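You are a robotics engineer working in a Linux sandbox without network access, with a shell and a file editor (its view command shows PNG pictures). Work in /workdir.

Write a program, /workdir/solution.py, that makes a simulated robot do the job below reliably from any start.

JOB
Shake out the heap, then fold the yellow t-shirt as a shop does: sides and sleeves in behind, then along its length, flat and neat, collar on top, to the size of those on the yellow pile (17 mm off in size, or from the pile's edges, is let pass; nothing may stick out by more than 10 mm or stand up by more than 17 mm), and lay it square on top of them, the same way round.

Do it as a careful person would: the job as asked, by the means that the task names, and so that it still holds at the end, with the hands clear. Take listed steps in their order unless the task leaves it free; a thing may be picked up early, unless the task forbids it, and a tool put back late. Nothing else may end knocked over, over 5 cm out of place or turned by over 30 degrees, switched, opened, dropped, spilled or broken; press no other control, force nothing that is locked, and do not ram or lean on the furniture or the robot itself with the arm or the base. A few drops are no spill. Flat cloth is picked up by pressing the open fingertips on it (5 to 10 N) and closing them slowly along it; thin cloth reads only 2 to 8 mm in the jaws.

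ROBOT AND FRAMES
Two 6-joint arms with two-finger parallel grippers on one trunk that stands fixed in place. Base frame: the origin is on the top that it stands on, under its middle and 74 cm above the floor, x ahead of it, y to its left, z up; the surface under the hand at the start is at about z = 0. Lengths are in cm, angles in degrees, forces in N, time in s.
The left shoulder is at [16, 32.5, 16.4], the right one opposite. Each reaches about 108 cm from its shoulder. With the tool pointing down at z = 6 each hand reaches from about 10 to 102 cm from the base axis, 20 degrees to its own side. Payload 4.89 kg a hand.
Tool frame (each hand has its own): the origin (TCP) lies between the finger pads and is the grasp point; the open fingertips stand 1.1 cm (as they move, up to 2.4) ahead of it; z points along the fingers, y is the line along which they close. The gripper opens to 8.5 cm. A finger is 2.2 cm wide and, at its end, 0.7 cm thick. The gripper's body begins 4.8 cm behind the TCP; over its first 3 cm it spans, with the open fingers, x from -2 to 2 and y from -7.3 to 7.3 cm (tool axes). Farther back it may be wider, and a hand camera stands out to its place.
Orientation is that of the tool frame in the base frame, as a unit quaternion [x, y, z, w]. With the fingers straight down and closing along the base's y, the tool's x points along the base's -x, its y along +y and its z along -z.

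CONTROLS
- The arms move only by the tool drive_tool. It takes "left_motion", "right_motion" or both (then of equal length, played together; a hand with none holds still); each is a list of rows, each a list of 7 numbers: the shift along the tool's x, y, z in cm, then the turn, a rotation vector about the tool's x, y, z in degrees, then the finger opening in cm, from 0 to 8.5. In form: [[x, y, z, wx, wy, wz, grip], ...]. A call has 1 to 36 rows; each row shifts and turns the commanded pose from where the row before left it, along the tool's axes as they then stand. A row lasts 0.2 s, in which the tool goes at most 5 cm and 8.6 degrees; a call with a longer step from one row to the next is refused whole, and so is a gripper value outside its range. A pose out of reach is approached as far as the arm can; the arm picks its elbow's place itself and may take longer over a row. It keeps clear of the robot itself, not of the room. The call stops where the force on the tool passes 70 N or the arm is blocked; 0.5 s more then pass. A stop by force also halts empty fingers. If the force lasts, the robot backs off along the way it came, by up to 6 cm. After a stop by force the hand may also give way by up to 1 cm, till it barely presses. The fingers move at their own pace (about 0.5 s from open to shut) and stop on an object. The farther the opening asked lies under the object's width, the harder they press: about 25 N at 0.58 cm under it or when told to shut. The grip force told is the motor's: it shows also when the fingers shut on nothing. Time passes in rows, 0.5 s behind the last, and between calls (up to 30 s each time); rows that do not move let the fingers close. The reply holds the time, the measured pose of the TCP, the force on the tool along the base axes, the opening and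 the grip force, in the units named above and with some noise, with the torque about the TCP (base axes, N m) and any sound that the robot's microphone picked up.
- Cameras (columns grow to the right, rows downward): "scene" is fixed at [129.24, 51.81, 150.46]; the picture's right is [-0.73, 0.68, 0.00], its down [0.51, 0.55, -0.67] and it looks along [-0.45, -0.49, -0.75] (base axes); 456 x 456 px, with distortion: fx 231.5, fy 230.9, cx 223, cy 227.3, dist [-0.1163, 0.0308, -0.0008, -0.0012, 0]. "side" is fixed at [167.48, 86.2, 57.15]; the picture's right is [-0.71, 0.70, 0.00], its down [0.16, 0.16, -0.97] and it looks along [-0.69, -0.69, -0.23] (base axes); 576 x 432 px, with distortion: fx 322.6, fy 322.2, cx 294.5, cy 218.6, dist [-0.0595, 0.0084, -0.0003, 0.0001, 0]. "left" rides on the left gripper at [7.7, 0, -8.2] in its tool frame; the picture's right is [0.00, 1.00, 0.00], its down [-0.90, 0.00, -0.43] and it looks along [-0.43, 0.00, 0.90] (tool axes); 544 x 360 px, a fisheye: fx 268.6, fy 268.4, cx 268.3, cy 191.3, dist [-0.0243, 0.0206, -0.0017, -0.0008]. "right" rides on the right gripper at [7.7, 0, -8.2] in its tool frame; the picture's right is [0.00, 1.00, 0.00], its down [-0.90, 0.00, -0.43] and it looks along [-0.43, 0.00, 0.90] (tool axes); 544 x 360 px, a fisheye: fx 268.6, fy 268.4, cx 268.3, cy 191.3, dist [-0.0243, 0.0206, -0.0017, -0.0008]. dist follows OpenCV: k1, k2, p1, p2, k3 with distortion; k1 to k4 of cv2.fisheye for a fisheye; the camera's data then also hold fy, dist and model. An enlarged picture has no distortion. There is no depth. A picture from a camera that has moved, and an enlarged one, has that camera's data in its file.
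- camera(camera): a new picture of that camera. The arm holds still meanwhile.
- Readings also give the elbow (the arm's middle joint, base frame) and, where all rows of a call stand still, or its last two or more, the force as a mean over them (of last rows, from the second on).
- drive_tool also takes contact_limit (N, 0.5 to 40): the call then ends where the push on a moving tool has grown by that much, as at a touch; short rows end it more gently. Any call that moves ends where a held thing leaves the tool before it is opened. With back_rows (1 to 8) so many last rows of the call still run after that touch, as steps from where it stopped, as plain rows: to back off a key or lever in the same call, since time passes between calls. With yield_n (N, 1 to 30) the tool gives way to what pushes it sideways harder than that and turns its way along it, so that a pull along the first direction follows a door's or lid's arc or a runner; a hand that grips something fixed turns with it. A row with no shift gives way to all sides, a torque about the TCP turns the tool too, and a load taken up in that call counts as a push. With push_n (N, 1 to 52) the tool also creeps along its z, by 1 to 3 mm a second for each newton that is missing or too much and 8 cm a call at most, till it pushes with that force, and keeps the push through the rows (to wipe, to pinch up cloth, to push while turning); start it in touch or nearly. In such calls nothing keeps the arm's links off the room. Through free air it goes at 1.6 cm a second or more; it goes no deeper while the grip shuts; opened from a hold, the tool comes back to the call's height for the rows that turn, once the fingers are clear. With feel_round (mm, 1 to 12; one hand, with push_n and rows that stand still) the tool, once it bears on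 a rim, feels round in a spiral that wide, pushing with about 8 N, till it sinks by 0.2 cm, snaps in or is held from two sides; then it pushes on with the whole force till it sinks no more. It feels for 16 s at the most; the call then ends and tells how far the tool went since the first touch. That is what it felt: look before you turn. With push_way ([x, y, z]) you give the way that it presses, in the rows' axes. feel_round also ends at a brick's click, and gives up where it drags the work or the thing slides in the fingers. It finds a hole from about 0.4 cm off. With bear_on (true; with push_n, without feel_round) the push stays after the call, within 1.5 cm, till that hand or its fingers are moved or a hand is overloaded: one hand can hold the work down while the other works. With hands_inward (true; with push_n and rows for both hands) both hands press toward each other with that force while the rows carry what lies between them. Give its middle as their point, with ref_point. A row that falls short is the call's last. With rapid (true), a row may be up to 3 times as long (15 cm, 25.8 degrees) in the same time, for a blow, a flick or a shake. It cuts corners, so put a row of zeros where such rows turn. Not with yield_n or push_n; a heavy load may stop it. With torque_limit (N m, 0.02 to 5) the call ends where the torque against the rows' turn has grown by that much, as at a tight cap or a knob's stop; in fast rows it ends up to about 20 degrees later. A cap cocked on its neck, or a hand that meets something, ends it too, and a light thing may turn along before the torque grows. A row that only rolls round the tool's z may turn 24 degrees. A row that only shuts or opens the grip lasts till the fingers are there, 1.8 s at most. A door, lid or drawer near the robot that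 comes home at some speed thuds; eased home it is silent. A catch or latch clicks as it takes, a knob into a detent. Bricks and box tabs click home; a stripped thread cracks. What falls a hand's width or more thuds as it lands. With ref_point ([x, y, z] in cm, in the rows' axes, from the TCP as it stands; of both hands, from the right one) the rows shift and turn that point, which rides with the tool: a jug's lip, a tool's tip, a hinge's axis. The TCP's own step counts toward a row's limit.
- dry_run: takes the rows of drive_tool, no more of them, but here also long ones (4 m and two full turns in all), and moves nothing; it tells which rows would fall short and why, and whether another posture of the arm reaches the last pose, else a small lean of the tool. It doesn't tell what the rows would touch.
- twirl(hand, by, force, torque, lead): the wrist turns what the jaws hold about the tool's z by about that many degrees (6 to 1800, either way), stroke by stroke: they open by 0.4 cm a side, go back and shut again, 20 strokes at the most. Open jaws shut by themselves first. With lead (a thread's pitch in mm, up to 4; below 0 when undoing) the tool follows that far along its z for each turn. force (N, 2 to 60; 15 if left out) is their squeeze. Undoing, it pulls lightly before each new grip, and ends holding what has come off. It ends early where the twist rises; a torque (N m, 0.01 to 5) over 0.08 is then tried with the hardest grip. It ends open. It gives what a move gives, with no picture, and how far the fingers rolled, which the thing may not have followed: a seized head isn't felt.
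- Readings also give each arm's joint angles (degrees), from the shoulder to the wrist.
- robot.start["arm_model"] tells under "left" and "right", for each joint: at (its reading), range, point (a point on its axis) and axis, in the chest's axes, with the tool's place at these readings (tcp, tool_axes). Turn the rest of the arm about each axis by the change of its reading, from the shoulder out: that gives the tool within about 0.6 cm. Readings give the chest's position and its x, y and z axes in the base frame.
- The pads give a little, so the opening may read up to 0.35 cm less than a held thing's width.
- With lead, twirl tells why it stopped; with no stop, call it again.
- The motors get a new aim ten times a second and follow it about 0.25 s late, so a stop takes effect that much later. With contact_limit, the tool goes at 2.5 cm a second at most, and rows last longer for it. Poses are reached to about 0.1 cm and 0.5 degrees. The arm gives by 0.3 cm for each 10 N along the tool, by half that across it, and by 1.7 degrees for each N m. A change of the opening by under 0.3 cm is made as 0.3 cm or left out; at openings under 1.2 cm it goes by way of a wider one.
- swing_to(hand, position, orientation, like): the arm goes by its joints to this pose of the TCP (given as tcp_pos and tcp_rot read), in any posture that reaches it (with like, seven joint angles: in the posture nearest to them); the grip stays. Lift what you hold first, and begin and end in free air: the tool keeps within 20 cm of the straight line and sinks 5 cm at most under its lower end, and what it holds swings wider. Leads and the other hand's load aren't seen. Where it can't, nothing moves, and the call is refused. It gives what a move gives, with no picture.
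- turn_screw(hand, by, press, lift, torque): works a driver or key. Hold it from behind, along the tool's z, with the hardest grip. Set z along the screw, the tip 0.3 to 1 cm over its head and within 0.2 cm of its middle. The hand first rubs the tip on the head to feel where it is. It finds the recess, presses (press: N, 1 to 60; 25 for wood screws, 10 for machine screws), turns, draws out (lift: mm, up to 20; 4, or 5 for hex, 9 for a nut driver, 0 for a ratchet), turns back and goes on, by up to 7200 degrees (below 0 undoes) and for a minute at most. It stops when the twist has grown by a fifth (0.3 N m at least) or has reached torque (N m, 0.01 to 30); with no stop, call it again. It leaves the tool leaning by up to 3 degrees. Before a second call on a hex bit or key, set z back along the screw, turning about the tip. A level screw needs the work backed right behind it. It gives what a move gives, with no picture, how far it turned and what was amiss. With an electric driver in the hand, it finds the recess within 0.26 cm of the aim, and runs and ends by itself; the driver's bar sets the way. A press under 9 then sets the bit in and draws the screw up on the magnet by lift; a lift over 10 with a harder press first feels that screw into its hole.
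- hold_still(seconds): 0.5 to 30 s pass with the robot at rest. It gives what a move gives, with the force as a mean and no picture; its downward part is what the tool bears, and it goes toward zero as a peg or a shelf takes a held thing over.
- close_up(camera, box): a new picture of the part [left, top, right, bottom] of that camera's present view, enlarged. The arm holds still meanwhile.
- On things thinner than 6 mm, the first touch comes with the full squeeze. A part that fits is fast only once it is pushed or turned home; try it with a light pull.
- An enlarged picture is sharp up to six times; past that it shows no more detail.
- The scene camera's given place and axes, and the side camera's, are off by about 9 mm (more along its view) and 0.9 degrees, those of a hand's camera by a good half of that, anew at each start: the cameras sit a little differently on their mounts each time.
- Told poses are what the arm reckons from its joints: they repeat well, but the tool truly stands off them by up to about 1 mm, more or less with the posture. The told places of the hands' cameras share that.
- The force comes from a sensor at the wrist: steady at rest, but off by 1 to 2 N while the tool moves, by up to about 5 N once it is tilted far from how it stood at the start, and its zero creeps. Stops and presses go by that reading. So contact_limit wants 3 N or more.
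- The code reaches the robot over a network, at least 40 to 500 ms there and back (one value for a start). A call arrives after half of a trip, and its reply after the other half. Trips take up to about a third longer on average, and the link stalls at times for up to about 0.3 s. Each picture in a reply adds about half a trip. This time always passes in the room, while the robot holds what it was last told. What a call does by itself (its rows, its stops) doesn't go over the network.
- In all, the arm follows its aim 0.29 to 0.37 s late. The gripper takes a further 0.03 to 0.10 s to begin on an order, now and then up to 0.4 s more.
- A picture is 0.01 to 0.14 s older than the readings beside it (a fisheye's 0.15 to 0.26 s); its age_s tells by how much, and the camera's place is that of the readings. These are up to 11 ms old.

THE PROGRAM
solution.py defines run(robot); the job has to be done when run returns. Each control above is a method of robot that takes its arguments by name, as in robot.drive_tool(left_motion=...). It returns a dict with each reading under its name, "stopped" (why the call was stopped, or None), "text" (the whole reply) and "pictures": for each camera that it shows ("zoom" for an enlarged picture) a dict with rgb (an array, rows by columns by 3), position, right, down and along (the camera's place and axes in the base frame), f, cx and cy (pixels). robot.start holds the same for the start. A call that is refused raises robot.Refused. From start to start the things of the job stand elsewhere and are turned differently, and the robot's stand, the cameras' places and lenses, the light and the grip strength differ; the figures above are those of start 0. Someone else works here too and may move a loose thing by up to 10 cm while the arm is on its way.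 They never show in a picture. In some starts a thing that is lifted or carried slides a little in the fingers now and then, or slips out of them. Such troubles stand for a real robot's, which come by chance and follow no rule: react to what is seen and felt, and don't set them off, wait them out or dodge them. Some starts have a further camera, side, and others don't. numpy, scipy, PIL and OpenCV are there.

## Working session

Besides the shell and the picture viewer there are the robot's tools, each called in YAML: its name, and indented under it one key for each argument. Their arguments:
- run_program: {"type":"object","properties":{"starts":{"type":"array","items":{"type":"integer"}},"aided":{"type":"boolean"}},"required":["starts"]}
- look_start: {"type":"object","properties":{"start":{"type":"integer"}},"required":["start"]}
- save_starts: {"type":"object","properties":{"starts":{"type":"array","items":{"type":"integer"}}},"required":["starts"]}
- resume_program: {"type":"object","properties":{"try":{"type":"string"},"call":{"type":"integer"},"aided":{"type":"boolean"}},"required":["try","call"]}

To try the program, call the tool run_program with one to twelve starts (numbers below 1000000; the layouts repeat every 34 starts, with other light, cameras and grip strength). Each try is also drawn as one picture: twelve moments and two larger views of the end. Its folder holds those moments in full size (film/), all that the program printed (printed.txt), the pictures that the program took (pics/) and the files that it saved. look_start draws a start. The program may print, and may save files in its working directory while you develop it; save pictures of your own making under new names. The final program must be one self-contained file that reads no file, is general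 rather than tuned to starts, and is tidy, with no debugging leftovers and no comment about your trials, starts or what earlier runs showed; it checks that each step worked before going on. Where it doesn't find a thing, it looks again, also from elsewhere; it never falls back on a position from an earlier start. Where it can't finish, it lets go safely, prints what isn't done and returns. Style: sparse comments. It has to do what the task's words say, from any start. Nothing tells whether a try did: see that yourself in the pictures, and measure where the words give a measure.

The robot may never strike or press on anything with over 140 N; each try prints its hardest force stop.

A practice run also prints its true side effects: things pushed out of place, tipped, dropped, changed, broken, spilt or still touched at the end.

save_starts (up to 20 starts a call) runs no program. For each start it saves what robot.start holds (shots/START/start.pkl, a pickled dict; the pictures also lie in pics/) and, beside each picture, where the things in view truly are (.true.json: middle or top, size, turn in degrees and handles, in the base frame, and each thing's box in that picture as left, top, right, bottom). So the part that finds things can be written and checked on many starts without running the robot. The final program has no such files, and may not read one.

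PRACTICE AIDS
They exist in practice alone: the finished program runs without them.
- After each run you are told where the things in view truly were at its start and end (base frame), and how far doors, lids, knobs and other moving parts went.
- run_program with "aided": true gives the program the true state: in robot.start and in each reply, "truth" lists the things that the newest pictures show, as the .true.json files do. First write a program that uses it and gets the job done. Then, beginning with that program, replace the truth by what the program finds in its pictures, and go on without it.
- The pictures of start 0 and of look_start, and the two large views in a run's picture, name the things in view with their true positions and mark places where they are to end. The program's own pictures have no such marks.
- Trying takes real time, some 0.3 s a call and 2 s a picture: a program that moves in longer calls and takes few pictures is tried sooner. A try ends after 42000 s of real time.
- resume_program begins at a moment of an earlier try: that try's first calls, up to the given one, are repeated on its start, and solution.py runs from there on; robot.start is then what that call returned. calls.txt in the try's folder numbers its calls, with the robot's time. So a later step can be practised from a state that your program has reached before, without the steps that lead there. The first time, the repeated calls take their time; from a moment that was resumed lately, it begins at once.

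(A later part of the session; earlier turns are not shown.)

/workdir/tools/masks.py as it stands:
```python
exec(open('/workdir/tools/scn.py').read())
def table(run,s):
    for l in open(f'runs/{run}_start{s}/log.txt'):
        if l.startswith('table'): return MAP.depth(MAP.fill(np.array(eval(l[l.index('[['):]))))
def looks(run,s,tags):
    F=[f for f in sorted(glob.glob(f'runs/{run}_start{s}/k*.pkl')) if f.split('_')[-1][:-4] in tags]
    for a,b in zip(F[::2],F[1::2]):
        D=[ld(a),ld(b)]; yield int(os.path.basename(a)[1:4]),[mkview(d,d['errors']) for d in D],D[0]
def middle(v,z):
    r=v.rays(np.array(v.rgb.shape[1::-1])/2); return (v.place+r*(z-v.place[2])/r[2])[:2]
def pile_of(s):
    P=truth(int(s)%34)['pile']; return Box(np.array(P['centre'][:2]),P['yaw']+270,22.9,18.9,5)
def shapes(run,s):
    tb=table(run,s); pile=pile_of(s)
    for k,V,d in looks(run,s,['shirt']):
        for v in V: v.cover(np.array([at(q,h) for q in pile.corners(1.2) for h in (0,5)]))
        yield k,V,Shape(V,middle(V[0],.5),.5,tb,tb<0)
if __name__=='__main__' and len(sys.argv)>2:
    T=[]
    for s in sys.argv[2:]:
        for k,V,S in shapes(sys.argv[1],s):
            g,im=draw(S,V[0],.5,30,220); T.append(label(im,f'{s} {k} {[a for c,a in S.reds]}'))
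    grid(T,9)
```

```bash
cd /workdir; cat src/d_view.py src/i_eyes.py
```

```text
# ---------------------------------------------------------------- pictures

class View:
    """A picture with its camera's place and lens."""

    def __init__(self, picture, hand=None):
        self.rgb = np.ascontiguousarray(picture["rgb"])
        self.hand = hand
        self.told_place = np.array(picture["position"], float)
        self.told_axes = np.array([picture[k] for k in ("right", "down", "along")], float)
        self.place, self.axes = self.told_place, self.told_axes
        self.focal = np.array([picture["f"], picture.get("fy", picture["f"])])
        self.centre = np.array([picture["cx"], picture["cy"]])
        self.fisheye = picture["dist"] if picture.get("model") == "fisheye" else None
        self.clear = np.ones(self.rgb.shape[:2], np.uint8)

    def remount(self, error):
        """Corrects the told pose by the mount's shift (cm) and turn (degrees), in the camera's axes."""
        self.place = self.told_place + error[:3] @ self.told_axes
        self.axes = Rotation.from_rotvec(error[3:], degrees=True).as_matrix() @ self.told_axes

    def hide(self, links, radii):
        """Marks the pixels that these capsules cover."""
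        height, width = self.clear.shape
        rays = self.rays(np.stack(np.meshgrid(np.arange(2, width, 5), np.arange(2, height, 5)), -1))
        length = np.minimum(self.place[2] / np.maximum(-rays[..., 2:], 1e-3), 200)
        sight = np.stack([self.place + rays, self.place + rays * length], -2)
        free = ((segment_gaps(sight, links) > radii).all(-1) & (rays @ self.axes[2] > 0.5)).astype(np.uint8)
        self.clear = cv2.resize(cv2.erode(free, np.ones((3, 3))), (width, height), interpolation=cv2.INTER_NEAREST)

    def cover(self, corners):
        """Marks the pixels that a box with these corners covers."""
        local = (corners - self.place) @ self.axes.T
        if (local[:, 2] > 5).all():
            cv2.fillConvexPoly(self.clear, hull(self.project(local)).round().astype(np.int32), 0)

    def _bend(self, angle):
        return angle * (1 + sum(k * angle ** (2 * n + 2) for n, k in enumerate(self.fisheye)))

    def pixels(self, points):
        return self.project((np.asarray(points, float) - self.place) @ self.axes.T)

    def project(self, local):
        off = np.maximum(np.hypot(local[..., 0], local[..., 1]), 1e-9)
        angle = np.minimum(np.arctan2(off, local[..., 2]), 1.45)
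        scale = (np.tan(angle) if self.fisheye is None else self._bend(angle)) / off
        return self.centre + self.focal * local[..., :2] * scale[..., None]

    def rays(self, pixels):
        flat = (np.asarray(pixels, float) - self.centre) / self.focal
        off = np.maximum(np.linalg.norm(flat, axis=-1), 1e-9)
        if self.fisheye is None:
            angle = np.arctan(off)
        else:
            angles = np.linspace(0, 1.45, 300)
            angle = np.interp(off, self._bend(angles), angles)
        return np.concatenate([flat * (np.sin(angle) / off)[..., None], np.cos(angle)[..., None]], -1) @ self.axes

    def flat(self, grid, z=0.0):
        """The picture laid on a level plane, and where on it the camera saw anything."""
        uv = self.pixels(grid.points(z)).astype(np.float32)
        return (cv2.remap(self.rgb, uv, None, cv2.INTER_LINEAR, borderMode=cv2.BORDER_REPLICATE),
                cv2.remap(self.clear, uv, None, cv2.INTER_NEAREST) > 0)


class Grid:
    """A square map of the table; its columns run along x and its rows along y."""

    def __init__(self, centre, half, cell):
        self.origin, self.cell, self.size = np.asarray(centre, float)[:2] - half, cell, int(round(2 * half / cell))

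    def points(self, z=0.0):
        ticks = np.arange(self.size) * self.cell
        x, y = np.meshgrid(self.origin[0] + ticks, self.origin[1] + ticks)
        return np.stack([x, y, z + 0 * x], -1)

    def xy(self, cells):
        return self.origin + np.asarray(cells, float) * self.cell

    def cells(self, xy):
        return (np.asarray(xy, float)[..., :2] - self.origin) / self.cell

    def sample(self, image, xy):
        cells = self.cells(xy).reshape(-1, 2)
        values = ndimage.map_coordinates(np.asarray(image, np.float32), cells.T[::-1], order=1, mode="nearest")
        return values.reshape(np.shape(xy)[:-1])

    def fill(self, polygon):
        mask = np.zeros((self.size, self.size), np.uint8)
        return cv2.fillPoly(mask, [np.round(self.cells(polygon) * 16).astype(np.int32)], 1, shift=4) > 0

    def blur(self, image, sigma):
        return cv2.GaussianBlur(np.asarray(image, np.float32), (0, 0), sigma / self.cell)

    def depth(self, mask):
        """The distance to the mask's edge, positive inside."""
        inside, outside = (cv2.distanceTransform(m.astype(np.uint8), cv2.DIST_L2, 5) for m in (mask, ~mask))
        return np.clip(inside - outside - np.where(mask, 0.5, -0.5), -1e3, 1e3) * self.cell

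    def grow(self, mask, by):
        return self.depth(mask) > -by

    def close(self, mask, by):
        """Fills gaps up to twice that wide or, below zero, removes parts that thin."""
        return self.grow(self.grow(mask, by), -by)

    def pieces(self, mask, least):
        """The mask's connected parts of at least that area, the largest first."""
        labels, count = ndimage.label(mask)
        areas = np.bincount(labels.ravel(), minlength=count + 1)[1:] * self.cell ** 2
        return [labels == k + 1 for k in np.argsort(-areas) if areas[k] >= least]

    def outline(self, mask):
        contours = cv2.findContours(mask.astype(np.uint8), cv2.RETR_EXTERNAL, cv2.CHAIN_APPROX_NONE)[0]
        return self.xy(max(contours, key=cv2.contourArea)[:, 0])


def blockers(arms, states, hand):
    """The robot's capsules that can stand in the way of that hand's camera, for states (..., 2, 7)."""
    links, radii = [np.broadcast_to(MAST, states.shape[:-2] + MAST.shape)], [MAST_RADII + 0.5]
    for i, arm in enumerate(arms):
        place, rot = states[..., i, :3], rotations(states[..., i, :])
        count = 7 if i == hand else 9
        links.append(arm.solve(place, rot)[1][..., :count, :, :])
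        radii.append(LINK_RADII[:count] + 0.7)
        for side in (1, -1):
            joints = place[..., None, :] + np.array([[0, 4.8, 1.2], [0, 5.6, -3], [0, 4.5, -7.5]]) * [1, side, 1] @ rot.swapaxes(-1, -2)
            links.append(np.stack([joints[..., :2, :], joints[..., 1:, :]], -3))
            radii.append([1.5, 2.3])
    return np.concatenate(links, -3), np.concatenate(radii)


def grey(rgb):
    return np.log(rgb.astype(np.float32).mean(-1) + 12)


def calibrate(views):
    """The mount errors of both hand cameras, from spots that several views share."""
    grid, sift, found = Grid((20, 0), 95, 0.25), cv2.SIFT_create(1500, contrastThreshold=0.012), []
    for view in views:
        rgb, seen = view.flat(grid)
        keys = sift.detect(cv2.cvtColor(rgb, cv2.COLOR_RGB2GRAY), grid.grow(seen, -2).astype(np.uint8))
        upright = [cv2.KeyPoint(*place, size, 0) for place, size in sorted({(k.pt, k.size) for k in keys if k.size < 14})]
        keys, marks = sift.compute(cv2.cvtColor(rgb, cv2.COLOR_RGB2GRAY), upright)
        spots = grid.xy([k.pt for k in keys] or np.zeros((0, 2))) - 0.25 * grid.cell
        found.append((unit(np.c_[spots, np.zeros(len(spots))] - view.place) @ view.axes.T, marks))
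    pairs = []
    for a, b in itertools.combinations(range(len(views)), 2):
        if min(len(found[a][0]), len(found[b][0])) > 2:
            pairs += [(a, b, found[a][0][m.queryIdx], found[b][0][m.trainIdx])
                      for m, n in cv2.BFMatcher().knnMatch(found[a][1], found[b][1], 2) if m.distance < 0.75 * n.distance]
    if len(pairs) < 30:
        raise Trouble("the pictures share too few spots")
    first, second, ray_a, ray_b = (np.array(column) for column in zip(*pairs))

    def meet(errors):
        for view in views:
            view.remount(errors.reshape(2, 6)[view.hand])
        places, axes = np.array([v.place for v in views]), np.array([v.axes for v in views])
        u, v = np.einsum("ni,nij->nj", ray_a, axes[first]), np.einsum("ni,nij->nj", ray_b, axes[second])
        base, normal = places[second] - places[first], np.cross(u, v)
        reach = (np.cross(base, v) * normal).sum(-1) / ((normal ** 2).sum(-1) + 1e-9)
        return (base * unit(normal)).sum(-1) / np.maximum(reach, 20), places[first, 2] + reach * u[:, 2], reach

    errors = np.zeros(12)
    for gate, level in ((0.035, 0.0), (0.012, 1.2), (0.006, 0.5)):
        miss, height, reach = meet(errors)
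        good = (np.abs(miss) < gate) & (reach > 25) & (height > -90)
        on_table = good & (np.abs(height) < level)

        def residuals(errors):
            miss, height, _ = meet(errors)
            return np.r_[miss[good] / 0.002, height[on_table] / 0.3, errors / 0.6]
        errors = least_squares(residuals, errors, loss="soft_l1").x
    meet(errors)
    log("calibration", len(pairs), good.sum(), on_table.sum(), np.median(np.abs(miss[good])).round(4), errors.round(2))  # dev
    return errors.reshape(2, 6)


# ---------------------------------------------------------------- looking

SURVEY = [pose((48, 26), 50, 0, 8.5, (8, 0)), pose((42, 26), 48, -75, 8.5, (3, -10)),
          pose((22, 18), 48, 0, 8.5, (45, 0)), pose((45, 25), 45, 70, 8.5, (3, 8))]
MIRROR = np.array([1, -1, 1, -1, 1, -1, 1])


class Eyes:
    """The two hand cameras."""

    def __init__(self, rig):
        self.rig, self.errors, self.table = rig, np.zeros((2, 6)), None
        self.lenses = [View(rig.robot.start["pictures"][hand]) for hand in HANDS]
        rot = rotations(rig.state[0])
        self.mount_place, self.mount_axes = (self.lenses[0].place - rig.state[0, :3]) @ rot, self.lenses[0].axes @ rot

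    def shoot(self, i, around=None):
        if around is None:
            reply = self.rig.robot.camera(camera=HANDS[i])
        else:
            spots = self._pixels(i, self.rig.state[i], around)
            limit = self.lenses[i].clear.shape[::-1]
            box = np.clip([spots.min(0), spots.max(0)], 0, limit).round().astype(int)
            reply = self.rig.robot.close_up(camera=HANDS[i], box=box.ravel().tolist())
        view = View(reply["pictures"][HANDS[i] if around is None else "zoom"], i)
        view.hide(*blockers(self.rig.arms, self.rig.state, i))
        view.remount(self.errors[i])
        keep(TAG[0], dict(pic=reply["pictures"][HANDS[i] if around is None else "zoom"], state=self.rig.state.copy(), truth=reply.get("truth"), cam=HANDS[i], errors=self.errors))  # dev
        tell(reply)  # dev
        return view

    def survey(self, rise=0.0):
        views = []
        for state in SURVEY:
            state = changed(state, (0, -rise, rise))
            self.rig.travel(state, state * MIRROR)
            self.rig.settle()
            views += [self.shoot(0), self.shoot(1)]
        self.errors = calibrate(views)
        return views

    def _camera(self, states):
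        rots = rotations(states)
        return states[..., :3] + rots @ self.mount_place, self.mount_axes @ rots.swapaxes(-1, -2)

    def _pixels(self, i, states, points):
        places, axes = self._camera(states)
        return self.lenses[i].project((points - places[..., None, :]) @ axes.swapaxes(-1, -2))

    def _vantage(self, points, distance, earlier, apart):
        """The hand, and the states of both, for a good view of the points from above and not as the earlier ones."""
        rig, count, middle, best = self.rig, 400, points.mean(0), (np.inf,)
        for i in (0, 1):
            states = np.zeros((count, 2, 7))
            yaws = rig.random.uniform(-np.pi, np.pi, count)
            states[:, i, 3], states[..., 6] = np.degrees(yaws), 8.5
            states[:, i, 4:6] = 14 * np.c_[np.cos(yaws), np.sin(yaws)] + rig.random.normal(0, 14, (count, 2))
            places, axes = self._camera(states[:, i])
            sights = unit(axes[:, 2] - 0.21 * axes[:, 1])
            farther = rig.random.uniform(0.85, 1.15, (count, 1))
            states[:, i, :3] = middle - distance * farther * sights - places
            costs = (1 + sights[:, 2]) * 30 + 10 * (farther[:, 0] - 1) ** 2
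            costs += np.linalg.norm(states[:, i, :3] - rig.state[i, :3], axis=1) / 50
            costs += np.abs([rig.unwound(i, state)[3] - rig.state[i, 3] for state in states[:, i]]) / 90
            for view in earlier:
                costs += np.maximum(0, apart - np.degrees(np.arccos(sights @ unit(middle - view.place)))) ** 2 / 10
            spots = self._pixels(i, states[:, i], points)
            outside = ((spots < 5) | (spots > np.array(self.lenses[i].clear.shape[::-1]) - 5)).any(-1)
            eyes = self._camera(states[:, i])[0][:, None] + 0 * points
            lines = np.stack([eyes + unit(points - eyes), points + 0 * eyes], -2)
            for k, parked in enumerate(self._parking(1 - i)):
                states[:, 1 - i] = parked
                links, radii = blockers(rig.arms, states, i)
                hidden = outside | (segment_gaps(lines, links) < radii).any(-1)
                total = costs + 40 * hidden.mean(1) + 3 * strain(rig.room(states)) + 0.7 * (k > 0)
                total += np.maximum(0, -15 - MAP.sample(self.table, states[..., :2])).sum(1)
                best = min(best, (total.min(), i, states[total.argmin()].copy()), key=lambda entry: entry[0])
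        return best[1:]

    def _parking(self, i):
        state, arm = self.rig.state[i], self.rig.arms[i]
        ways = [way * np.sign(arm.base[1]) for way in (-50, 0, 50, 110)]
        return [changed(state, z=max(state[2], 20), grip=8.5)] + [pose(arm.base[:2] + 36 * heading(way), 30, way, 8.5) for way in ways]

    def look(self, centre, z, radius, distance, apart=18.0, enlarged=True):
        """Two views of that disc, from directions that many degrees apart."""
        points = np.array([at(centre + radius * share * heading(way), z) for share in (0.5, 1) for way in range(0, 360, 30)])
        points = points[enlarged | (MAP.sample(self.table, points[:, :2]) > -2)]
        views = []
        for _ in range(6):
            i, states = self._vantage(points, distance, views, apart)
            try:
                self.rig.travel(*states)
            except Trouble as trouble:
                print("Looking from elsewhere:", trouble)
                continue
            self.rig.settle()
            views.append(self.shoot(i, points if enlarged else None))
            if len(views) == 2:
                return views
        raise Trouble("the cameras cannot be brought over the work")


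class Shape:
    """The outline of one yellow thing on a level plane, and the middle of its print's red part (None if unseen)."""

    def __init__(self, views, centre, z, table, shunned, border=-0.5):
        self.grid = grid = Grid(centre, 45, 0.2)
        xy = grid.points()[..., :2]
        allowed = (MAP.sample(table, xy) > 0) & (MAP.sample(shunned, xy) < 0.5)
        seen, yellow, patches, red = zip(*(self._layers(*view.flat(grid, z), allowed) for view in views))
        pieces = grid.pieces(grid.close(votes(yellow, seen) > 0.99, -0.35), 100)
        if not pieces:
            raise Trouble("nothing yellow is seen there")
        self.mask = ndimage.binary_fill_holes(pieces[0])
        self.depth, self.rim, self.inner = grid.depth(self.mask), grid.outline(self.mask), xy[self.mask][::7]
        self.area, self.centre = self.mask.sum() * grid.cell ** 2, self.inner.mean(0)
        within = grid.grow(grid.fill(hull(self.rim)), -border)
        reds = grid.pieces((votes(red, seen) > 0.4) & within, 8)
        self.red = xy[reds[0]].mean(0) if reds else None
        self.printed = xy[reds[0] | (votes(patches, seen) > 0.4) & within & grid.grow(reds[0], 8)].mean(0) if reds else None
        self.reds = [(xy[r].mean(0).round(1).tolist(), round(r.sum() * 0.04, 1)) for r in reds]  # dev
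        self.cut = (grid.sample(grid.depth(np.any(seen, axis=0)), self.rim) < 0.7).mean()

    def _layers(self, rgb, seen, allowed):
        grid = self.grid
        yellow, red = colours(rgb, seen & allowed)
        yellow = grid.close(yellow & seen & allowed, 0.3)
        shade = grey(rgb)
        busy = (grid.blur((shade - grid.blur(shade, 0.5)) ** 2, 0.6) > 0.075 ** 2) & seen & allowed
        patches, red = (grid.close(grid.close(busy & layer, 0.4), -thin) for layer, thin in ((~yellow, 0.9), (red, 0.5)))
        return seen, ndimage.binary_fill_holes(yellow), patches, red

    def red_side(self, frame):
        """How far the print's red part lies toward v, from the print's middle and the shirt's; 0 without a print."""
        return 0.0 if self.red is None else frame.uv(2 * self.red - self.printed)[1]

    def inside(self, point, depth):
        """The nearest spot that lies that deep in the cloth."""
        deep = self.grid.points()[self.depth >= depth][:, :2]
        return deep[np.linalg.norm(deep - point, axis=1).argmin()]

    def hem(self, halves=(HALF_WIDTH, HALF_WIDTH), reach=13.0, angles=range(0, 360, 10)):
        """The frame in which the hem and the ends of the two sides fit the outline best, and their mean miss."""
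        marks = np.array([(LENGTH, v) for v in np.linspace(1.5 - halves[1], halves[0] - 1.5, 12)]
                         + [(LENGTH - u, v) for u in np.linspace(2, reach, 8) for v in (halves[0], -halves[1])])

        def misses(guess):
            return self.grid.sample(self.depth, Frame(guess[:2], guess[2]).xy(marks - [LENGTH, 0]))

        def miss(guess):
            printed = self.red is not None and (self.red - guess[:2]) @ heading(guess[2]) > -10
            return np.minimum(np.abs(misses(guess)), 2.5).mean() + printed

        guesses = []
        for angle in angles:
            u, v = Frame((0, 0), angle).uv(self.inner).T
            band = v[u > u.max() - 10]
            guesses.append([*Frame((0, 0), angle).xy((u.max() - 1, (band.min() + band.max() - halves[0] + halves[1]) / 2)), angle])
        fits = [least_squares(misses, guess, loss="cauchy", f_scale=0.5, x_scale=[1, 1, 4], diff_step=1e-3).x for guess in sorted(guesses, key=miss)[:6]]
        best = min(fits, key=miss)
        return Frame(best[:2] - LENGTH * heading(best[2]), best[2]), miss(best)

    def edge(self, frame, side, low, high):
        """How far out the outline runs on that side, at each cm between the two u."""
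        u, v = frame.uv(self.rim).T
        return np.array([np.max(side * v[np.abs(u - spot) < 0.5], initial=0.0) for spot in np.arange(low, high + 0.1)])

    def lies_flat(self, frame):
        """Whether the shirt lies face down at its full length, with both shoulders and sleeves out."""
        u, v = frame.uv(self.rim).T
        tucked = -self.grid.sample(self.depth, frame.xy(np.concatenate([SHOULDER, SHOULDER * [1, -1]]))).min()
        log("   tucked", round(tucked, 1), "top", u.min().round(1), "reach", v.max().round(1), v.min().round(1))  # dev
        return self.red is None and u.min() < 2.2 and tucked < 2.5 and min(v.max(), -v.min()) > 18

    def hem_lays_worth(self, frame):
        """How often in a row it is worth laying the shirt out by this hem."""
        u, v = frame.uv(self.rim).T
        log("   armpits", [u[side * v > HALF_WIDTH + 1.5].max(initial=0).round(1) for side in (1, -1)])  # dev
        return 0 if u[np.abs(v) > HALF_WIDTH + 1.5].max(initial=0) > 30 else 4 if u.min() < 2.2 else 2

    def squared(self, frame, sides, half):
        """The frame that runs along the folded edges."""
        offsets = np.mean([side * (self.edge(frame, side, 6, 41) - half) for side in sides], axis=0)
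        slope, offset = np.polyfit(np.arange(6, 42), offsets, 1)
        return Frame(frame.xy((0, offset)), frame.angle + math.degrees(slope))

    def jut(self, box):
        return box.outside(self.rim).max()

    def hem_corner(self, frame, side, across, depth):
        """The spot that far across the hem and that deep in it."""
        end = self.edge(Frame(frame.origin, frame.angle - 90), 1, -side * across, -side * across)[0]
        return self.inside(frame.xy((min(end, LENGTH + 1) - depth, side * across)), depth - 0.1)

    def side_grips(self, frame, side):
        """The tip of the sleeve and the corner of the hem on that side, as (u, v)."""
        u, v = frame.uv(self.rim).T
        k = np.argmax(np.where(u < 22, side * v - 0.45 * u, -np.inf))
        tip = np.array([u[k], v[k]])
        sleeve = frame.uv(self.inside(frame.xy(tip + 1.5 * unit([14, side * 15] - tip)), 1.1))
        return np.array([sleeve, (LENGTH - 1.6, side * (np.median(self.edge(frame, side, LENGTH - 4, LENGTH - 2)) - 1.1))])

    def sleeve_area(self, frame, side):
        u, v = frame.uv(self.inner).T
        return self.area * np.mean((u < 24) & (side * v > HALF_WIDTH + 0.8))

    def box(self, angle, exact=False):
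        """The rectangle of a folded shirt whose u runs along that angle, about or exactly."""
        frame = Frame(self.centre, angle)
        for _ in range(2):
            reach = int(np.ptp(frame.uv(self.rim)[:, 0]) / 2 - 4)
            left, right = (self.edge(frame, side, -reach, reach) for side in (1, -1))
            middle = (left - right) / 2
            slope, offset = (0.0, np.median(middle[reach:])) if exact else np.polyfit(np.arange(-reach, reach + 1), middle, 1)
            frame = Frame(frame.xy((0, offset)), frame.angle + math.degrees(math.atan(slope)))
        ahead, behind = (np.percentile(self.edge(Frame(frame.origin, frame.angle - 90), side, -7, 7), 80) for side in (1, -1))
        return Box(frame.xy(((ahead - behind) / 2, 0)), frame.angle, ahead + behind, np.median(left + right))

    def corners(self):
        """The tips of the outline, each with its sharpness."""
        ring = hull(self.rim)
        near = [(np.linalg.norm(self.inner - point, axis=1) < 3.5).sum() * 7 * self.grid.cell ** 2 for point in ring]
        chosen = []
        for k in np.argsort(near):
            if all(dist(ring[k], point) > 5 for point, _ in chosen):
                chosen.append((ring[k], 1 - near[k] / (0.5 * math.pi * 3.5 ** 2)))
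        return chosen


def relief(views, grid, heights):
    """The height of each cell, where the weave looks the same in all views."""
    def weave(view, z):
        image = cv2.cvtColor(view.flat(grid, z)[0], cv2.COLOR_RGB2GRAY)
        image = grid.blur(image, 0.08) - grid.blur(image, 0.5)
        return image / np.sqrt(grid.blur(image ** 2, 0.6) + 2.0)

    costs = np.array([grid.blur(np.var([weave(view, z) for view in views], axis=0), 0.7) for z in heights])
    best = np.clip(costs.argmin(0), 1, len(heights) - 2)
    below, there, above = (np.take_along_axis(costs, best[None] + k, 0)[0] for k in (-1, 0, 1))
    return heights[best] + (heights[1] - heights[0]) * np.clip((below - above) / (2 * (below - 2 * there + above) + 1e-9), -1, 1)


def pile_shape(views, centre, z, table, shunned=False):
    return Shape(views, centre, z, table, shunned | (np.linalg.norm(MAP.points()[..., :2] - centre, axis=-1) > 19), 2.0)


def as_pile(views, centre, table, shunned=False):
    """The folded shirts that the views show there, with the side of their print's red part; None for anything else."""
    heights = relief(views, Grid(centre, 6, 0.1), np.arange(0.5, 14, 0.25))
    top = float(np.median(heights))
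    shape = pile_shape(views, centre, top - 0.8, table, shunned)
    middle, sides, angle = cv2.minAreaRect(shape.rim.astype(np.float32))
    log("as_pile", top, np.median(np.abs(heights - top)), shape.area / np.prod(sides), sides, shape.reds, shape.cut)  # dev
    if np.median(np.abs(heights - top)) > 0.4 or shape.area < 0.82 * np.prod(sides) or shape.red is None:
        return None
    angle += 90 * (sides[1] > sides[0])
    box = shape.box(angle + 180 * ((shape.red - middle) @ heading(angle) < 0))
    pile = Box(box.centre, box.angle, box.length + 0.7, box.width + 0.7, top + 0.6)
    pile.red_side, pile.red = shape.red_side(pile), pile.uv(shape.red)
    log("pile", pile.centre.round(2), np.round([pile.angle, pile.length, pile.width, pile.top, pile.red_side], 2))  # dev
    return pile


class Top:
    """What lies on top of the pile."""

    def __init__(self, views, pile, table):
        grid = Grid(pile.centre, 14, 0.1)
        self.pile, self.shape = pile, pile_shape(views, pile.centre, pile.top + 0.6, table)
        spots = grid.points()[::5, ::5, :2]
        inner = pile.outside(spots) < -2.5
        heights = ndimage.median_filter(relief(views, grid, np.arange(2, 16, 0.25))[::5, ::5], 7)[inner] - pile.top
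        self.summit = spots[inner][np.argsort(heights)[-8]]  # dev
        self.raised = spots[inner][heights > 0.3]
        self.covered, self.peak = (heights > 0.3).mean(), np.percentile(heights, 99)

    def neat(self):
        """Whether a shirt covers the pile flatly, within its edges and with the print where theirs is."""
        shift = np.inf if self.shape.red is None else np.abs(self.pile.uv(self.shape.red) - self.pile.red + [1.0, 0]).max()
        log("top covered %.2f peak %.2f jut %.2f" % (self.covered, self.peak, self.shape.jut(self.pile)), "print", None if self.shape.red is None else (self.pile.uv(self.shape.red) - self.pile.red).round(2), self.shape.reds)  # dev
        return self.covered > 0.85 and self.peak < 4.5 and self.shape.jut(self.pile) < 2.2 and shift < 2.2

    def grips(self):
        """Pairs of spots far apart on what lies there."""
        reaches = [self.raised @ heading(self.pile.angle + turn) for turn in (40, -40, 90, 0)]
        return [self.raised[[reach.argmin(), reach.argmax()]] for reach in reaches if np.ptp(reach) > 11]
```

```bash
cd /workdir; cat tools/sim.py tools/build.sh /tmp/allfake.sh; ls tools /tmp/*.py runs | head -120
```

```text
"""kinematic fake with a crude renderer"""
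import pickle,sys,os,json,glob,time,traceback
G={}; exec(compile(open(os.environ.get("SOL","/workdir/solution.py")).read(),'/workdir/solution.py','exec'),G); globals().update({k:v for k,v in G.items() if not k.startswith('__')})
G['keep']=lambda n,o:pickle.dump(o,open('/tmp/noway_%d.pkl'%(time.time()%1e6),'wb')) if n=='noway' else None
VERB=os.environ.get('V','1')
G['log']=lambda *a:print(*a) if VERB!='0' else None
G['say']=(lambda *a:None) if VERB!='2' else G['say']
ld=lambda f:pickle.load(open(f,'rb'))
TB=ld('/tmp/TB.pkl');TH=ld('/tmp/TH.pkl')
rng=np.random.default_rng(1)
NO=cv2.GaussianBlur(rng.normal(0,1,(1024,1024)).astype('f4'),(0,0),1.5); NO/=NO.std()
BIG=cv2.GaussianBlur(rng.normal(0,1,(1024,1024)).astype('f4'),(0,0),9); BIG/=BIG.std()
def tex(T,xy,cell=0.12): return cv2.remap(T,((xy/cell)%1023).astype('f4'),None,cv2.INTER_LINEAR)
HANDSET={28:dict(centre=[4.5,-20,4],yaw=-90),32:dict(centre=[10.5,-21,4],yaw=-108)}
def truth(s):
    T={'pile':HANDSET[s]} if s in HANDSET else {}
    for f in glob.glob(f'/workdir/shots/{s}/pics/*.true.json'):
        for t in json.load(open(f))['things']:
            if t['name']=='yellow t-shirt': T['shirt']=t
            if t['name']=='folded yellow t-shirt' and t['centre'][2]>3: T['pile']=t
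    return T
SURVEYS=[0,1,2,9,12,15,17,18,20,27,28,32]
UG=Grid((20,0),40,0.1)
class Fake:
    Refused=RuntimeError
    def __init__(s,i):
        s.start=ld(f'/workdir/shots/{i}/start.pkl'); s.cur=dict(s.start); T=truth(i); s.arms={h:Arm(s.start,h) for h in HANDS}
        c=np.array(T['shirt']['centre'][:2]); k=min(SURVEYS,key=lambda k:dist(truth(k)['shirt']['centre'][:2],c))
        s.table=MAP.fill(TB[k]); s.others=np.any([s.table&False]+list(TH[k][1]),0)
        s.pile=Frame(np.array(T['pile']['centre'][:2]),T['pile']['yaw']+270)
        oc=np.array(T['shirt']['own_corners'])[2:,:2]; m=oc.mean(0); s.frame=Frame(m,bearing(oc[0]-oc[1])); d=dist(*oc)/2+1
        s.poly=np.array([(d,0),(4,7),(-4,7),(-d,0),(-4,-7),(4,-7)]); s.kind='heap'; s.face=(-1)**i; s.print=None
        s.P={h:np.array(s.start[h+'_tcp_pos'],float) for h in HANDS}; s.R={h:Rotation.from_quat(s.start[h+'_tcp_rot']).as_matrix() for h in HANDS}
        s.g={h:8.5 for h in HANDS}; s.held={h:False for h in HANDS}; s.trail=[]; s.awake=0; s.minroom=99
    def tips(s): return np.array([s.P[h]+2.4*s.R[h][:,2] for h in HANDS])
    def drive_tool(s,**kw):
        s.cur=dict(s.cur,stopped=None,text=''); n=max(len(kw.get(h+'_motion',[])) for h in HANDS); assert 0<n<=36
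        for k in range(n):
            was=any(s.held.values())
            for h in HANDS:
                if h+'_motion' not in kw: continue
                r=kw[h+'_motion'][k]; m=3 if kw.get('rapid') else 1
                assert np.linalg.norm(r[:3])<=5*m and np.linalg.norm(r[3:6])<=8.6*m and 0<=r[6]<=8.5,r
                s.P[h]=s.P[h]+s.R[h]@np.array(r[:3]); s.R[h]=s.R[h]@Rotation.from_rotvec(r[3:6],degrees=True).as_matrix()
                if r[6]==0 and s.g[h]>0: s.held[h]=s.tips()[HANDS.index(h),2]<2; s.pinched=s.tips()[:,:2]; s.trail=[]
                if r[6]>0: s.held[h]=False
                s.g[h]=r[6]
            sol=[s.arms[h].solve(s.P[h],s.R[h]) for h in HANDS]; s.minroom=min(s.minroom,sol[0][2],sol[1][2],arms_gap(sol[0][1],sol[1][1]))
            if was: s.trail.append(s.tips()[:,:2]); s.awake+=.2
            if was and not any(s.held.values()): s.released()
            if kw.get('contact_limit')==4:
                span={'heap':43,'rect':29.5,'flat':29.5}.get(s.kind,30); t=s.tips(); over=dist(*t)-span
                if over>0:
                    for h,sg in zip(HANDS,(-1,1)): s.P[h]=s.P[h]+sg*over/2*unit(t[0]-t[1])
                    s.cur['stopped']='touch'; break
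        for h in HANDS:
            R=s.R[h]; low=s.P[h][2]+2.38*R[2,2]-1.1*abs(R[2,0]); F=max(0,0.3-low)*33; j=s.arms[h].solve(s.P[h],R)[0]
            s.cur.update({h+'_tcp_pos':np.round(s.P[h]+[0,0,.03*F],2).tolist(),h+'_tcp_rot':list(Rotation.from_matrix(R).as_quat()),h+'_width':(0.75 if s.kind=='fold3' else 0.3) if s.held[h] else s.g[h],h+'_joint angles':[j[0],j[1],0,*j[2:]],h+'_wrist_force':[0,0,round(F,1)]})
        s.cur['clock']+=n*.2+.7
        return s.cur
    def released(s):
        if s.kind=='flat' and s.trail and s.frame.uv(s.pinched)[:,0].min()<30:
            a,b=s.frame.uv(s.pinched),s.frame.uv(s.trail[-1]); d=(b-a)[:,1].mean()
            if d*a[0,1]>0: s.frame=Frame(s.frame.xy((0,d+1.2*np.sign(d))),s.frame.angle); return print('   FAKE tugged',d.round(1))
        if len(s.trail)<9: return print('   (let go)')
        L,R=s.trail[-1]; mid=(L+R)/2; way=unit(perp(L-R)); way*=np.sign(way@(mid-np.mean(s.trail[-6],0)))
        if s.kind=='heap':
            s.frame=Frame(mid+10*way,bearing(-way)); s.kind='rect'; H=[(11,0),(11,22.5),(14,21),(19,16),(44,16)]
            s.poly=np.array(H+[(u,-v) for u,v in H[::-1]]); s.print=(13,19,-s.face)
        elif s.kind in('rect','flat') and (s.frame.uv(s.pinched)[:,0]>30).all():
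            sg=np.sign(s.frame.uv(s.pinched[0])[1]); s.frame=Frame(mid-41.7*way,bearing(way)); s.face*=sg*np.sign(s.frame.uv(L)[1])
            s.poly=OUTLINE.copy(); s.kind='flat'; s.print=(11,20,1) if s.face<0 else None
        elif s.kind in('flat','fold1'):
            a,b=s.frame.uv(s.pinched),s.frame.uv(s.trail[-1]); sg=np.sign(a[0,1]); cr=(sg*(a[:,1]+b[:,1])/2-1.25+.55).mean()
            m=UG.fill(s.poly)&(sg*UG.points()[...,1]<cr); s.poly=UG.outline(m)[::3]; s.kind={'flat':'fold1','fold1':'fold2'}[s.kind]
        elif s.kind=='fold2' and s.frame.uv(s.pinched)[0,0]>35: s.poly=UG.outline(UG.fill(s.poly)&(UG.points()[...,0]<22.5))[::3]; s.kind='fold3'
        elif s.kind in('fold2','fold3'): s.kind='done'; s.poly=s.poly*0; print('   placed at',s.pile.uv(s.trail[-1]).round(1).tolist())
        else: print('   ?? unexpected release',s.kind)
        print('   FAKE ->',s.kind,s.frame.origin.round(1),round(s.frame.angle,1),'face',s.face)
    def hold_still(s,seconds): s.cur=dict(s.cur); s.cur['clock']+=seconds; return s.cur
    def render(s,pic,shape):
        v=View(dict(pic,rgb=np.zeros((*shape,3),'u1'))); rays=v.rays(np.stack(np.meshgrid(np.arange(shape[1]),np.arange(shape[0])),-1))
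        hit=lambda z:(v.place+rays*((z-v.place[2])/np.minimum(rays[...,2:],-1e-3)))[...,:2]
        xy=hit(0); im=np.array([90,80,70.])*(1+.1*tex(BIG,hit(-74),.5))[...,None]
        on=MAP.sample(s.table,xy)>.5; im[on]=(np.array([170,155,135.])*(1+.02*tex(NO,xy)+.035*tex(BIG,xy,.2))[...,None])[on]
        on=MAP.sample(s.others,xy)>.5; im[on]=(np.array([150,160,170.])*(1+.3*np.sign(tex(NO,xy,.5)))[...,None])[on]
        def cloth(uv,on,pr):
            im[on]=(np.array([200,160,65.])*(1+.05*tex(NO,uv))[...,None])[on]
            if pr:
                p=on&(uv[...,0]>pr[0])&(uv[...,0]<pr[1])&(abs(uv[...,1])<6); chk=(1+.4*np.sign(np.sin(uv[...,0]*4)*np.sin(uv[...,1]*4)))[...,None]
                im[p]=(np.array([110,110,125.])*chk)[p]; p&=abs(uv[...,1]-1.6*pr[2])<1.2; im[p]=(np.array([170,90,70.])*chk)[p]
        if s.kind!='done':
            uv=s.frame.uv(hit(.4)); cloth(uv,UG.sample(UG.fill(s.poly),uv)>.5,s.print)
        if s.kind=='heap':
            for z in (2,4,6,8): uv=s.frame.uv(hit(z)); cloth(uv+z*7,np.linalg.norm(uv,axis=-1)<7.5-.6*z,None)
        top=7 if s.kind=='done' else 4
        for z in range(1,top+1): uv=s.pile.uv(hit(z+.4)); cloth(uv,(abs(uv)<[10.95,8.95]).all(-1),(1,8,1) if z==top else None)
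        return dict(pic,rgb=np.clip(im,0,255).astype('u1'))
    def pic(s,h):
        R=s.R[h]; return dict(s.start['pictures'][h],position=s.P[h]+R@[7.7,0,-8.2],right=R[:,1],down=R@[-.902,0,-.431],along=R@[-.431,0,.902])
    def camera(s,camera): return {'pictures':{camera:s.render(s.pic(camera),(360,544))}}
    def close_up(s,camera,box):
        p=s.pic(camera); v=View(p); q=v.rays([box[:2],box[2:],(box[0],box[3]),(box[2],box[1])])@v.axes.T; q=q[:,:2]/q[:,2:]; lo,hi=q.min(0),q.max(0); f=540/(hi-lo).max()
        p=dict(p,f=f,fy=f,cx=-lo[0]*f,cy=-lo[1]*f,model=None); return {'pictures':{'zoom':s.render(p,tuple(((hi-lo)*f).astype(int)[::-1]))}}
if __name__=='__main__':
    os.makedirs('/tmp/fk',exist_ok=True); os.chdir('/tmp/fk')
    for i in sys.argv[1:]:
        print('== start',i); t=time.time(); f=Fake(int(i))
        try: G['run'](f)
        except Exception: traceback.print_exc()
        print('== end',i,f.kind,'clock %.0f awake %.0f minroom %.1f cpu %.0f'%(f.cur['clock'],f.awake,f.minroom,time.time()-t),flush=True)
#!/bin/bash
cd /workdir; cat $(ls src/[a-y]_*.py) src/dev.py "$@" > solution.py
#!/bin/bash
# usage: allfake.sh SOL starts...
export OMP_NUM_THREADS=1 SOL=$1; shift; cd /workdir; mkdir -p /tmp/fake
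printf "%s\n" "$@" | xargs -P 2 -I{} sh -c 'timeout 900 python tools/sim.py {} > /tmp/fake/{}.txt 2>&1'
/tmp/a.py
/tmp/bite.py
/tmp/cd.py
/tmp/cd2.py
/tmp/cd3.py
/tmp/cd4.py
/tmp/cd5.py
/tmp/cdview.py
/tmp/d25.py
/tmp/d25b.py
/tmp/dp.py
/tmp/dv.py
/tmp/feas.py
/tmp/folds.py
/tmp/hf.py
/tmp/laid.py
/tmp/lay.py
/tmp/nw.py
/tmp/p.py
/tmp/p1.py
/tmp/p2.py
/tmp/p25.py
/tmp/p3.py
/tmp/p4.py
/tmp/p5.py
/tmp/p6.py
/tmp/p7.py
/tmp/p8.py
/tmp/pc.py
/tmp/sol015.py
/tmp/sol16.py
/tmp/sol_a.py
/tmp/t.py
/tmp/tk.py
/tmp/top.py
/tmp/top2.py
/tmp/top3.py
/tmp/tugs.py
/tmp/v.py

runs:
003_start9
004_start9
005_start21
005_start29
005_start9
006_start0
006_start1
006_start12
006_start15
006_start17
006_start18
006_start2
006_start20
006_start27
006_start28
006_start32
006_start9
007_start11
007_start14
007_start16
007_start17
007_start19
007_start2
007_start21
007_start25
007_start29
007_start9
008_start2
009_start2
010_start2
011_start2
012_start0
012_start1
012_start10
012_start11
012_start14
012_start2
012_start3
012_start4
012_start6
012_start7
012_start8
012_start9
013_start11
013_start14
013_start16
013_start17
013_start19
013_start2
013_start21
013_start29
013_start3
013_start6
013_start7
013_start9
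014_start0
014_start1
014_start10
014_start13
014_start14
014_start17
014_start2
014_start29
014_start3
014_start4
014_start7
014_start8
015_start0
015_start1
015_start13
015_start14
015_start19
015_start2
015_start22
015_start3
015_start4
015_start5
015_start7
015_start9
```

```bash
cd /workdir; cat /tmp/cdview.py; cat /tmp/cd5.py; cat tools/scn.py
```

```text
import sys; sys.argv=sys.argv[:1]
exec(open('/workdir/tools/masks.py').read())
T=[]
for s in (12,15,20,28,32):
    rig,sc,TT=scene_of(s)
    im=np.zeros((*sc.table.shape,3),'u1'); im[sc.table]=(120,110,90); im[sc.free>0]=(190,180,160); im[MAP.fill(sc.pile.corners())]=(220,180,40)
    for m in sc.others: im[m]=(90,120,200)
    c=MAP.cells(np.array(TT['shirt']['centre'][:2])).round().astype(int); cv2.circle(im,tuple(c.tolist()),20,(255,120,0),2)
    a,b=(MAP.cells(sc.pile.xy((u,0))).round().astype(int).tolist() for u in (11,0)); cv2.arrowedLine(im,tuple(a),tuple(b),(0,0,0),1)
    for x in range(-60,101,20):
        for y in range(-80,81,20): p=MAP.cells(np.array([x,y])).round().astype(int); cv2.circle(im,tuple(p.tolist()),1,(255,0,0) if x==y==0 else (60,60,60),-1)
    for x,y in ((80,0),(0,80)): cv2.putText(im,f'{x},{y}',tuple(MAP.cells(np.array([x,y])).round().astype(int).tolist()),0,.4,(255,255,255))
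    print(s,sc.pile.centre,sc.pile.angle,TT['shirt']['centre'],[ (MAP.points()[m][:,:2].mean(0).round(),m.sum()/4) for m in sc.others])
    T.append(label(im,str(s)))
for s in (12,15,20,28,32):
    im=cv2.imread(f'shots/{s}/pics/000_scene.png')[...,::-1]; T.append(cv2.resize(im[120:340,110:330],T[0].shape[1::-1],interpolation=cv2.INTER_CUBIC))
grid(T,5)
exec(open('/workdir/tools/scn.py').read())
Layout._folding_places=lambda s,side:[]
s=int(sys.argv[1]); mode=sys.argv[2]
rig,sc,T=scene_of(s); t=time.time(); self=L=Layout(Planner(rig,sc)); L.behind=s in(12,15,20)
if mode=='hem':
    crease, crowding = self.scene.pile.width / 2, self._crowding(OUTLINE - [[2, 0]] * (OUTLINE[:, :1] < 5))
    base = crowding.copy()
    for flap in (1, -1):
        spots = [[self._xy(u, flap * across) for u, across in (grip, (grip[0], 2 * crease - grip[1]))] for grip in (SLEEVE_GRIP, HEM_GRIP)]
        base += np.minimum(*(sum(self.effort(*pair,0.0,L.behind) for pair in zip(*spots[::order])) for order in (1, -1)))
    for side in (1,-1):
      costs=base+self._laying(HEM_GRIP[0], side, HEM_SPAN)
      for k in self._best(costs/1.5,14):
        F=Frame(L._xy(0,0)[k],L.angles[k])
        lay=L.planner.fit(Lay(F.xy((HEM_GRIP[0]-1.3,0)),F.angle,side).finish(Path(),HEM_SPAN),bound=200).cost
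        print(s,side,L.centres[k],L.angles[k],'quick %.0f crowd %.0f lay %.0f'%(costs[k],crowding[k],lay),end=' ')
        if lay<300:
            print('again',*['%.0f'%L.planner.fit(pinch_path(F.xy(HEM_GRIP * [[1, q], [1, -q]]), 0.0, hand_line(F.angle+90*q), 2.7)).cost for q in (side,-side)],'sides',*[round(L.side_fold(F,SIDE_GRIPS*[1,f],f*9.45,1.5,200).cost,0) for f in (1,-1)],'hem',*['%.0f'%L.hem_fold(L._folded(Frame(F.xy((d,0)),F.angle),LENGTH),22.9).cost for d in (0,)],end='')
        print(flush=True)
else:
    gap,length=43,32
    outline = np.array([(LENGTH - length, 17), (LENGTH - 8, 17), (LENGTH, gap / 2 + 2)])
    crowding = self._crowding(np.concatenate([outline, outline[::-1] * [1, -1]]))
    grips = {side: self._pair(LENGTH - length + 4, -side * 14) for side in (1, -1)}
    for side in (1,-1):
      costs=crowding+self._laying(LENGTH, side, gap)+np.minimum(*grips.values())
      for k in self._best(costs/1.5,14):
        lay=L.planner.fit(Lay(self._xy(LENGTH, 0)[k], self.angles[k], side).finish(Path(),gap),bound=200).cost
        print(s,'tips',side,L.centres[k],L.angles[k],'quick %.0f crowd %.0f lay %.0f'%(costs[k],crowding[k],lay),'grips %.0f %.0f'%(grips[1][k],grips[-1][k]),flush=True)
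exec(open('/workdir/tools/lib.py').read())
TB=ld('/tmp/TB.pkl');TH=ld('/tmp/TH.pkl')
HANDSET={28:dict(centre=[4.5,-20,4],yaw=-90),32:dict(centre=[10.5,-21,4],yaw=-108)}
def truth(s):
    T={'pile':HANDSET[s]} if s in HANDSET else {}
    for f in glob.glob(f'/workdir/shots/{s}/pics/*.true.json'):
        for t in json.load(open(f))['things']:
            if t['name']=='yellow t-shirt': T['shirt']=t
            if t['name']=='folded yellow t-shirt' and t['centre'][2]>3: T['pile']=t
    return T
def scene_of(s):
    T=truth(s); st=ld(f'/workdir/shots/{s}/start.pkl')
    class R: start=st
    rig=Rig(R); c=np.array(T['shirt']['centre'][:2])
    k=min(SURVEYS,key=lambda k:dist(truth(k)['shirt']['centre'][:2],c))
    p=T['pile']; sc=Scene(rig,MAP.fill(TB[k]),TH[k][1],Box(np.array(p["centre"][:2]),p["yaw"]+270,22.9,18.9,5.0))
    return rig,sc,T
def show(pl,rig):
    if pl.states is None: return 'none'
    L=pl.states[...,4:6]; n=np.linalg.norm(L,axis=-1)
    return 'cost %.1f tw %s pinch %s max %s end %s room %.1f'%(pl.cost,pl.twists,L[1].round().tolist(),n.max(0).round(),L[-4].round().tolist(),rig.room(densify(pl.states)).min())
def parts(arm,st):
    rot=rotations(st); j,l,r=arm.solve(st[:3],rot)
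    own=segment_gaps(l[:3],l[5:])-LINK_RADII[:3,None]-LINK_RADII[5:]
    hand=segment_gaps(l[4:5],l[8:])-LINK_RADII[4]-LINK_RADII[8:]
    mast=segment_gaps(MAST,l[2:])-MAST_RADII[:,None]-LINK_RADII[2:]
    a=np.unravel_index(own.argmin(),own.shape); m=np.unravel_index(mast.argmin(),mast.shape)
    return 'r%.1f j%s own%d-%d %.1f hand %.1f mast%d-%d %.1f'%(r,j.round().astype(int),a[0],a[1]+5,own.min(),hand.min(),m[0],m[1]+2,mast.min()),l
def explain(rig,pl):
    for st,g in zip(pl.states,pl.stages):
        a,b=parts(rig.arms[0],st[0]),parts(rig.arms[1],st[1]); G=segment_gaps(a[1],b[1])-LINK_RADII[:,None]-LINK_RADII
        print(g,st[0,:6].round().astype(int),a[0],'|',st[1,:6].round().astype(int),b[0],'| gap %.1f'%G.min(),[int(x) for x in np.unravel_index(G.argmin(),G.shape)])
def loose(pl,path,twists=FLIPS):
    """best plan regardless of clearance"""
    coarse=np.broadcast_to(LEANS,(len(path.marks),*LEANS.shape)); best=None
    for pair in twists:
        cost,chain=pl.together([pl.options(i,path,pair[i],coarse) for i in (0,1)],1e9)
        fine=[pl.options(i,path,pair[i],LEANS[chain[i]][:,None]+NUDGES) for i in (0,1)]; cost,chain=pl.together(fine,1e9)
        st=np.stack([side[0][np.arange(len(p)),p] for side,p in zip(fine,chain)],1)
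        if best is None or cost<best.cost: best=Plan(cost,st,path.stages,pair)
    return best
```

```bash
cd /workdir; export OMP_NUM_THREADS=1; tools/build.sh; python /tmp/cdview.py
```

```text
12 [22.3 -8. ] 221.0 [4.3, 15.7, 3.2] [(array([-20.,  66.]), np.float64(179.75))]
15 [ 28.2 -13.3] 218.0 [4.3, 15.8, 3.2] [(array([-21.,  66.]), np.float64(233.0))]
20 [17.5 -7.4] 225.0 [-3.6, 24.6, 3.2] [(array([-22.,  69.]), np.float64(432.0))]
28 [  4.5 -20. ] 180 [14.8, 9.9, 3.2] [(array([32., 52.]), np.float64(462.75))]
32 [ 10.5 -21. ] 162 [14.8, 9.9, 3.2] [(array([32., 52.]), np.float64(462.75))]
```

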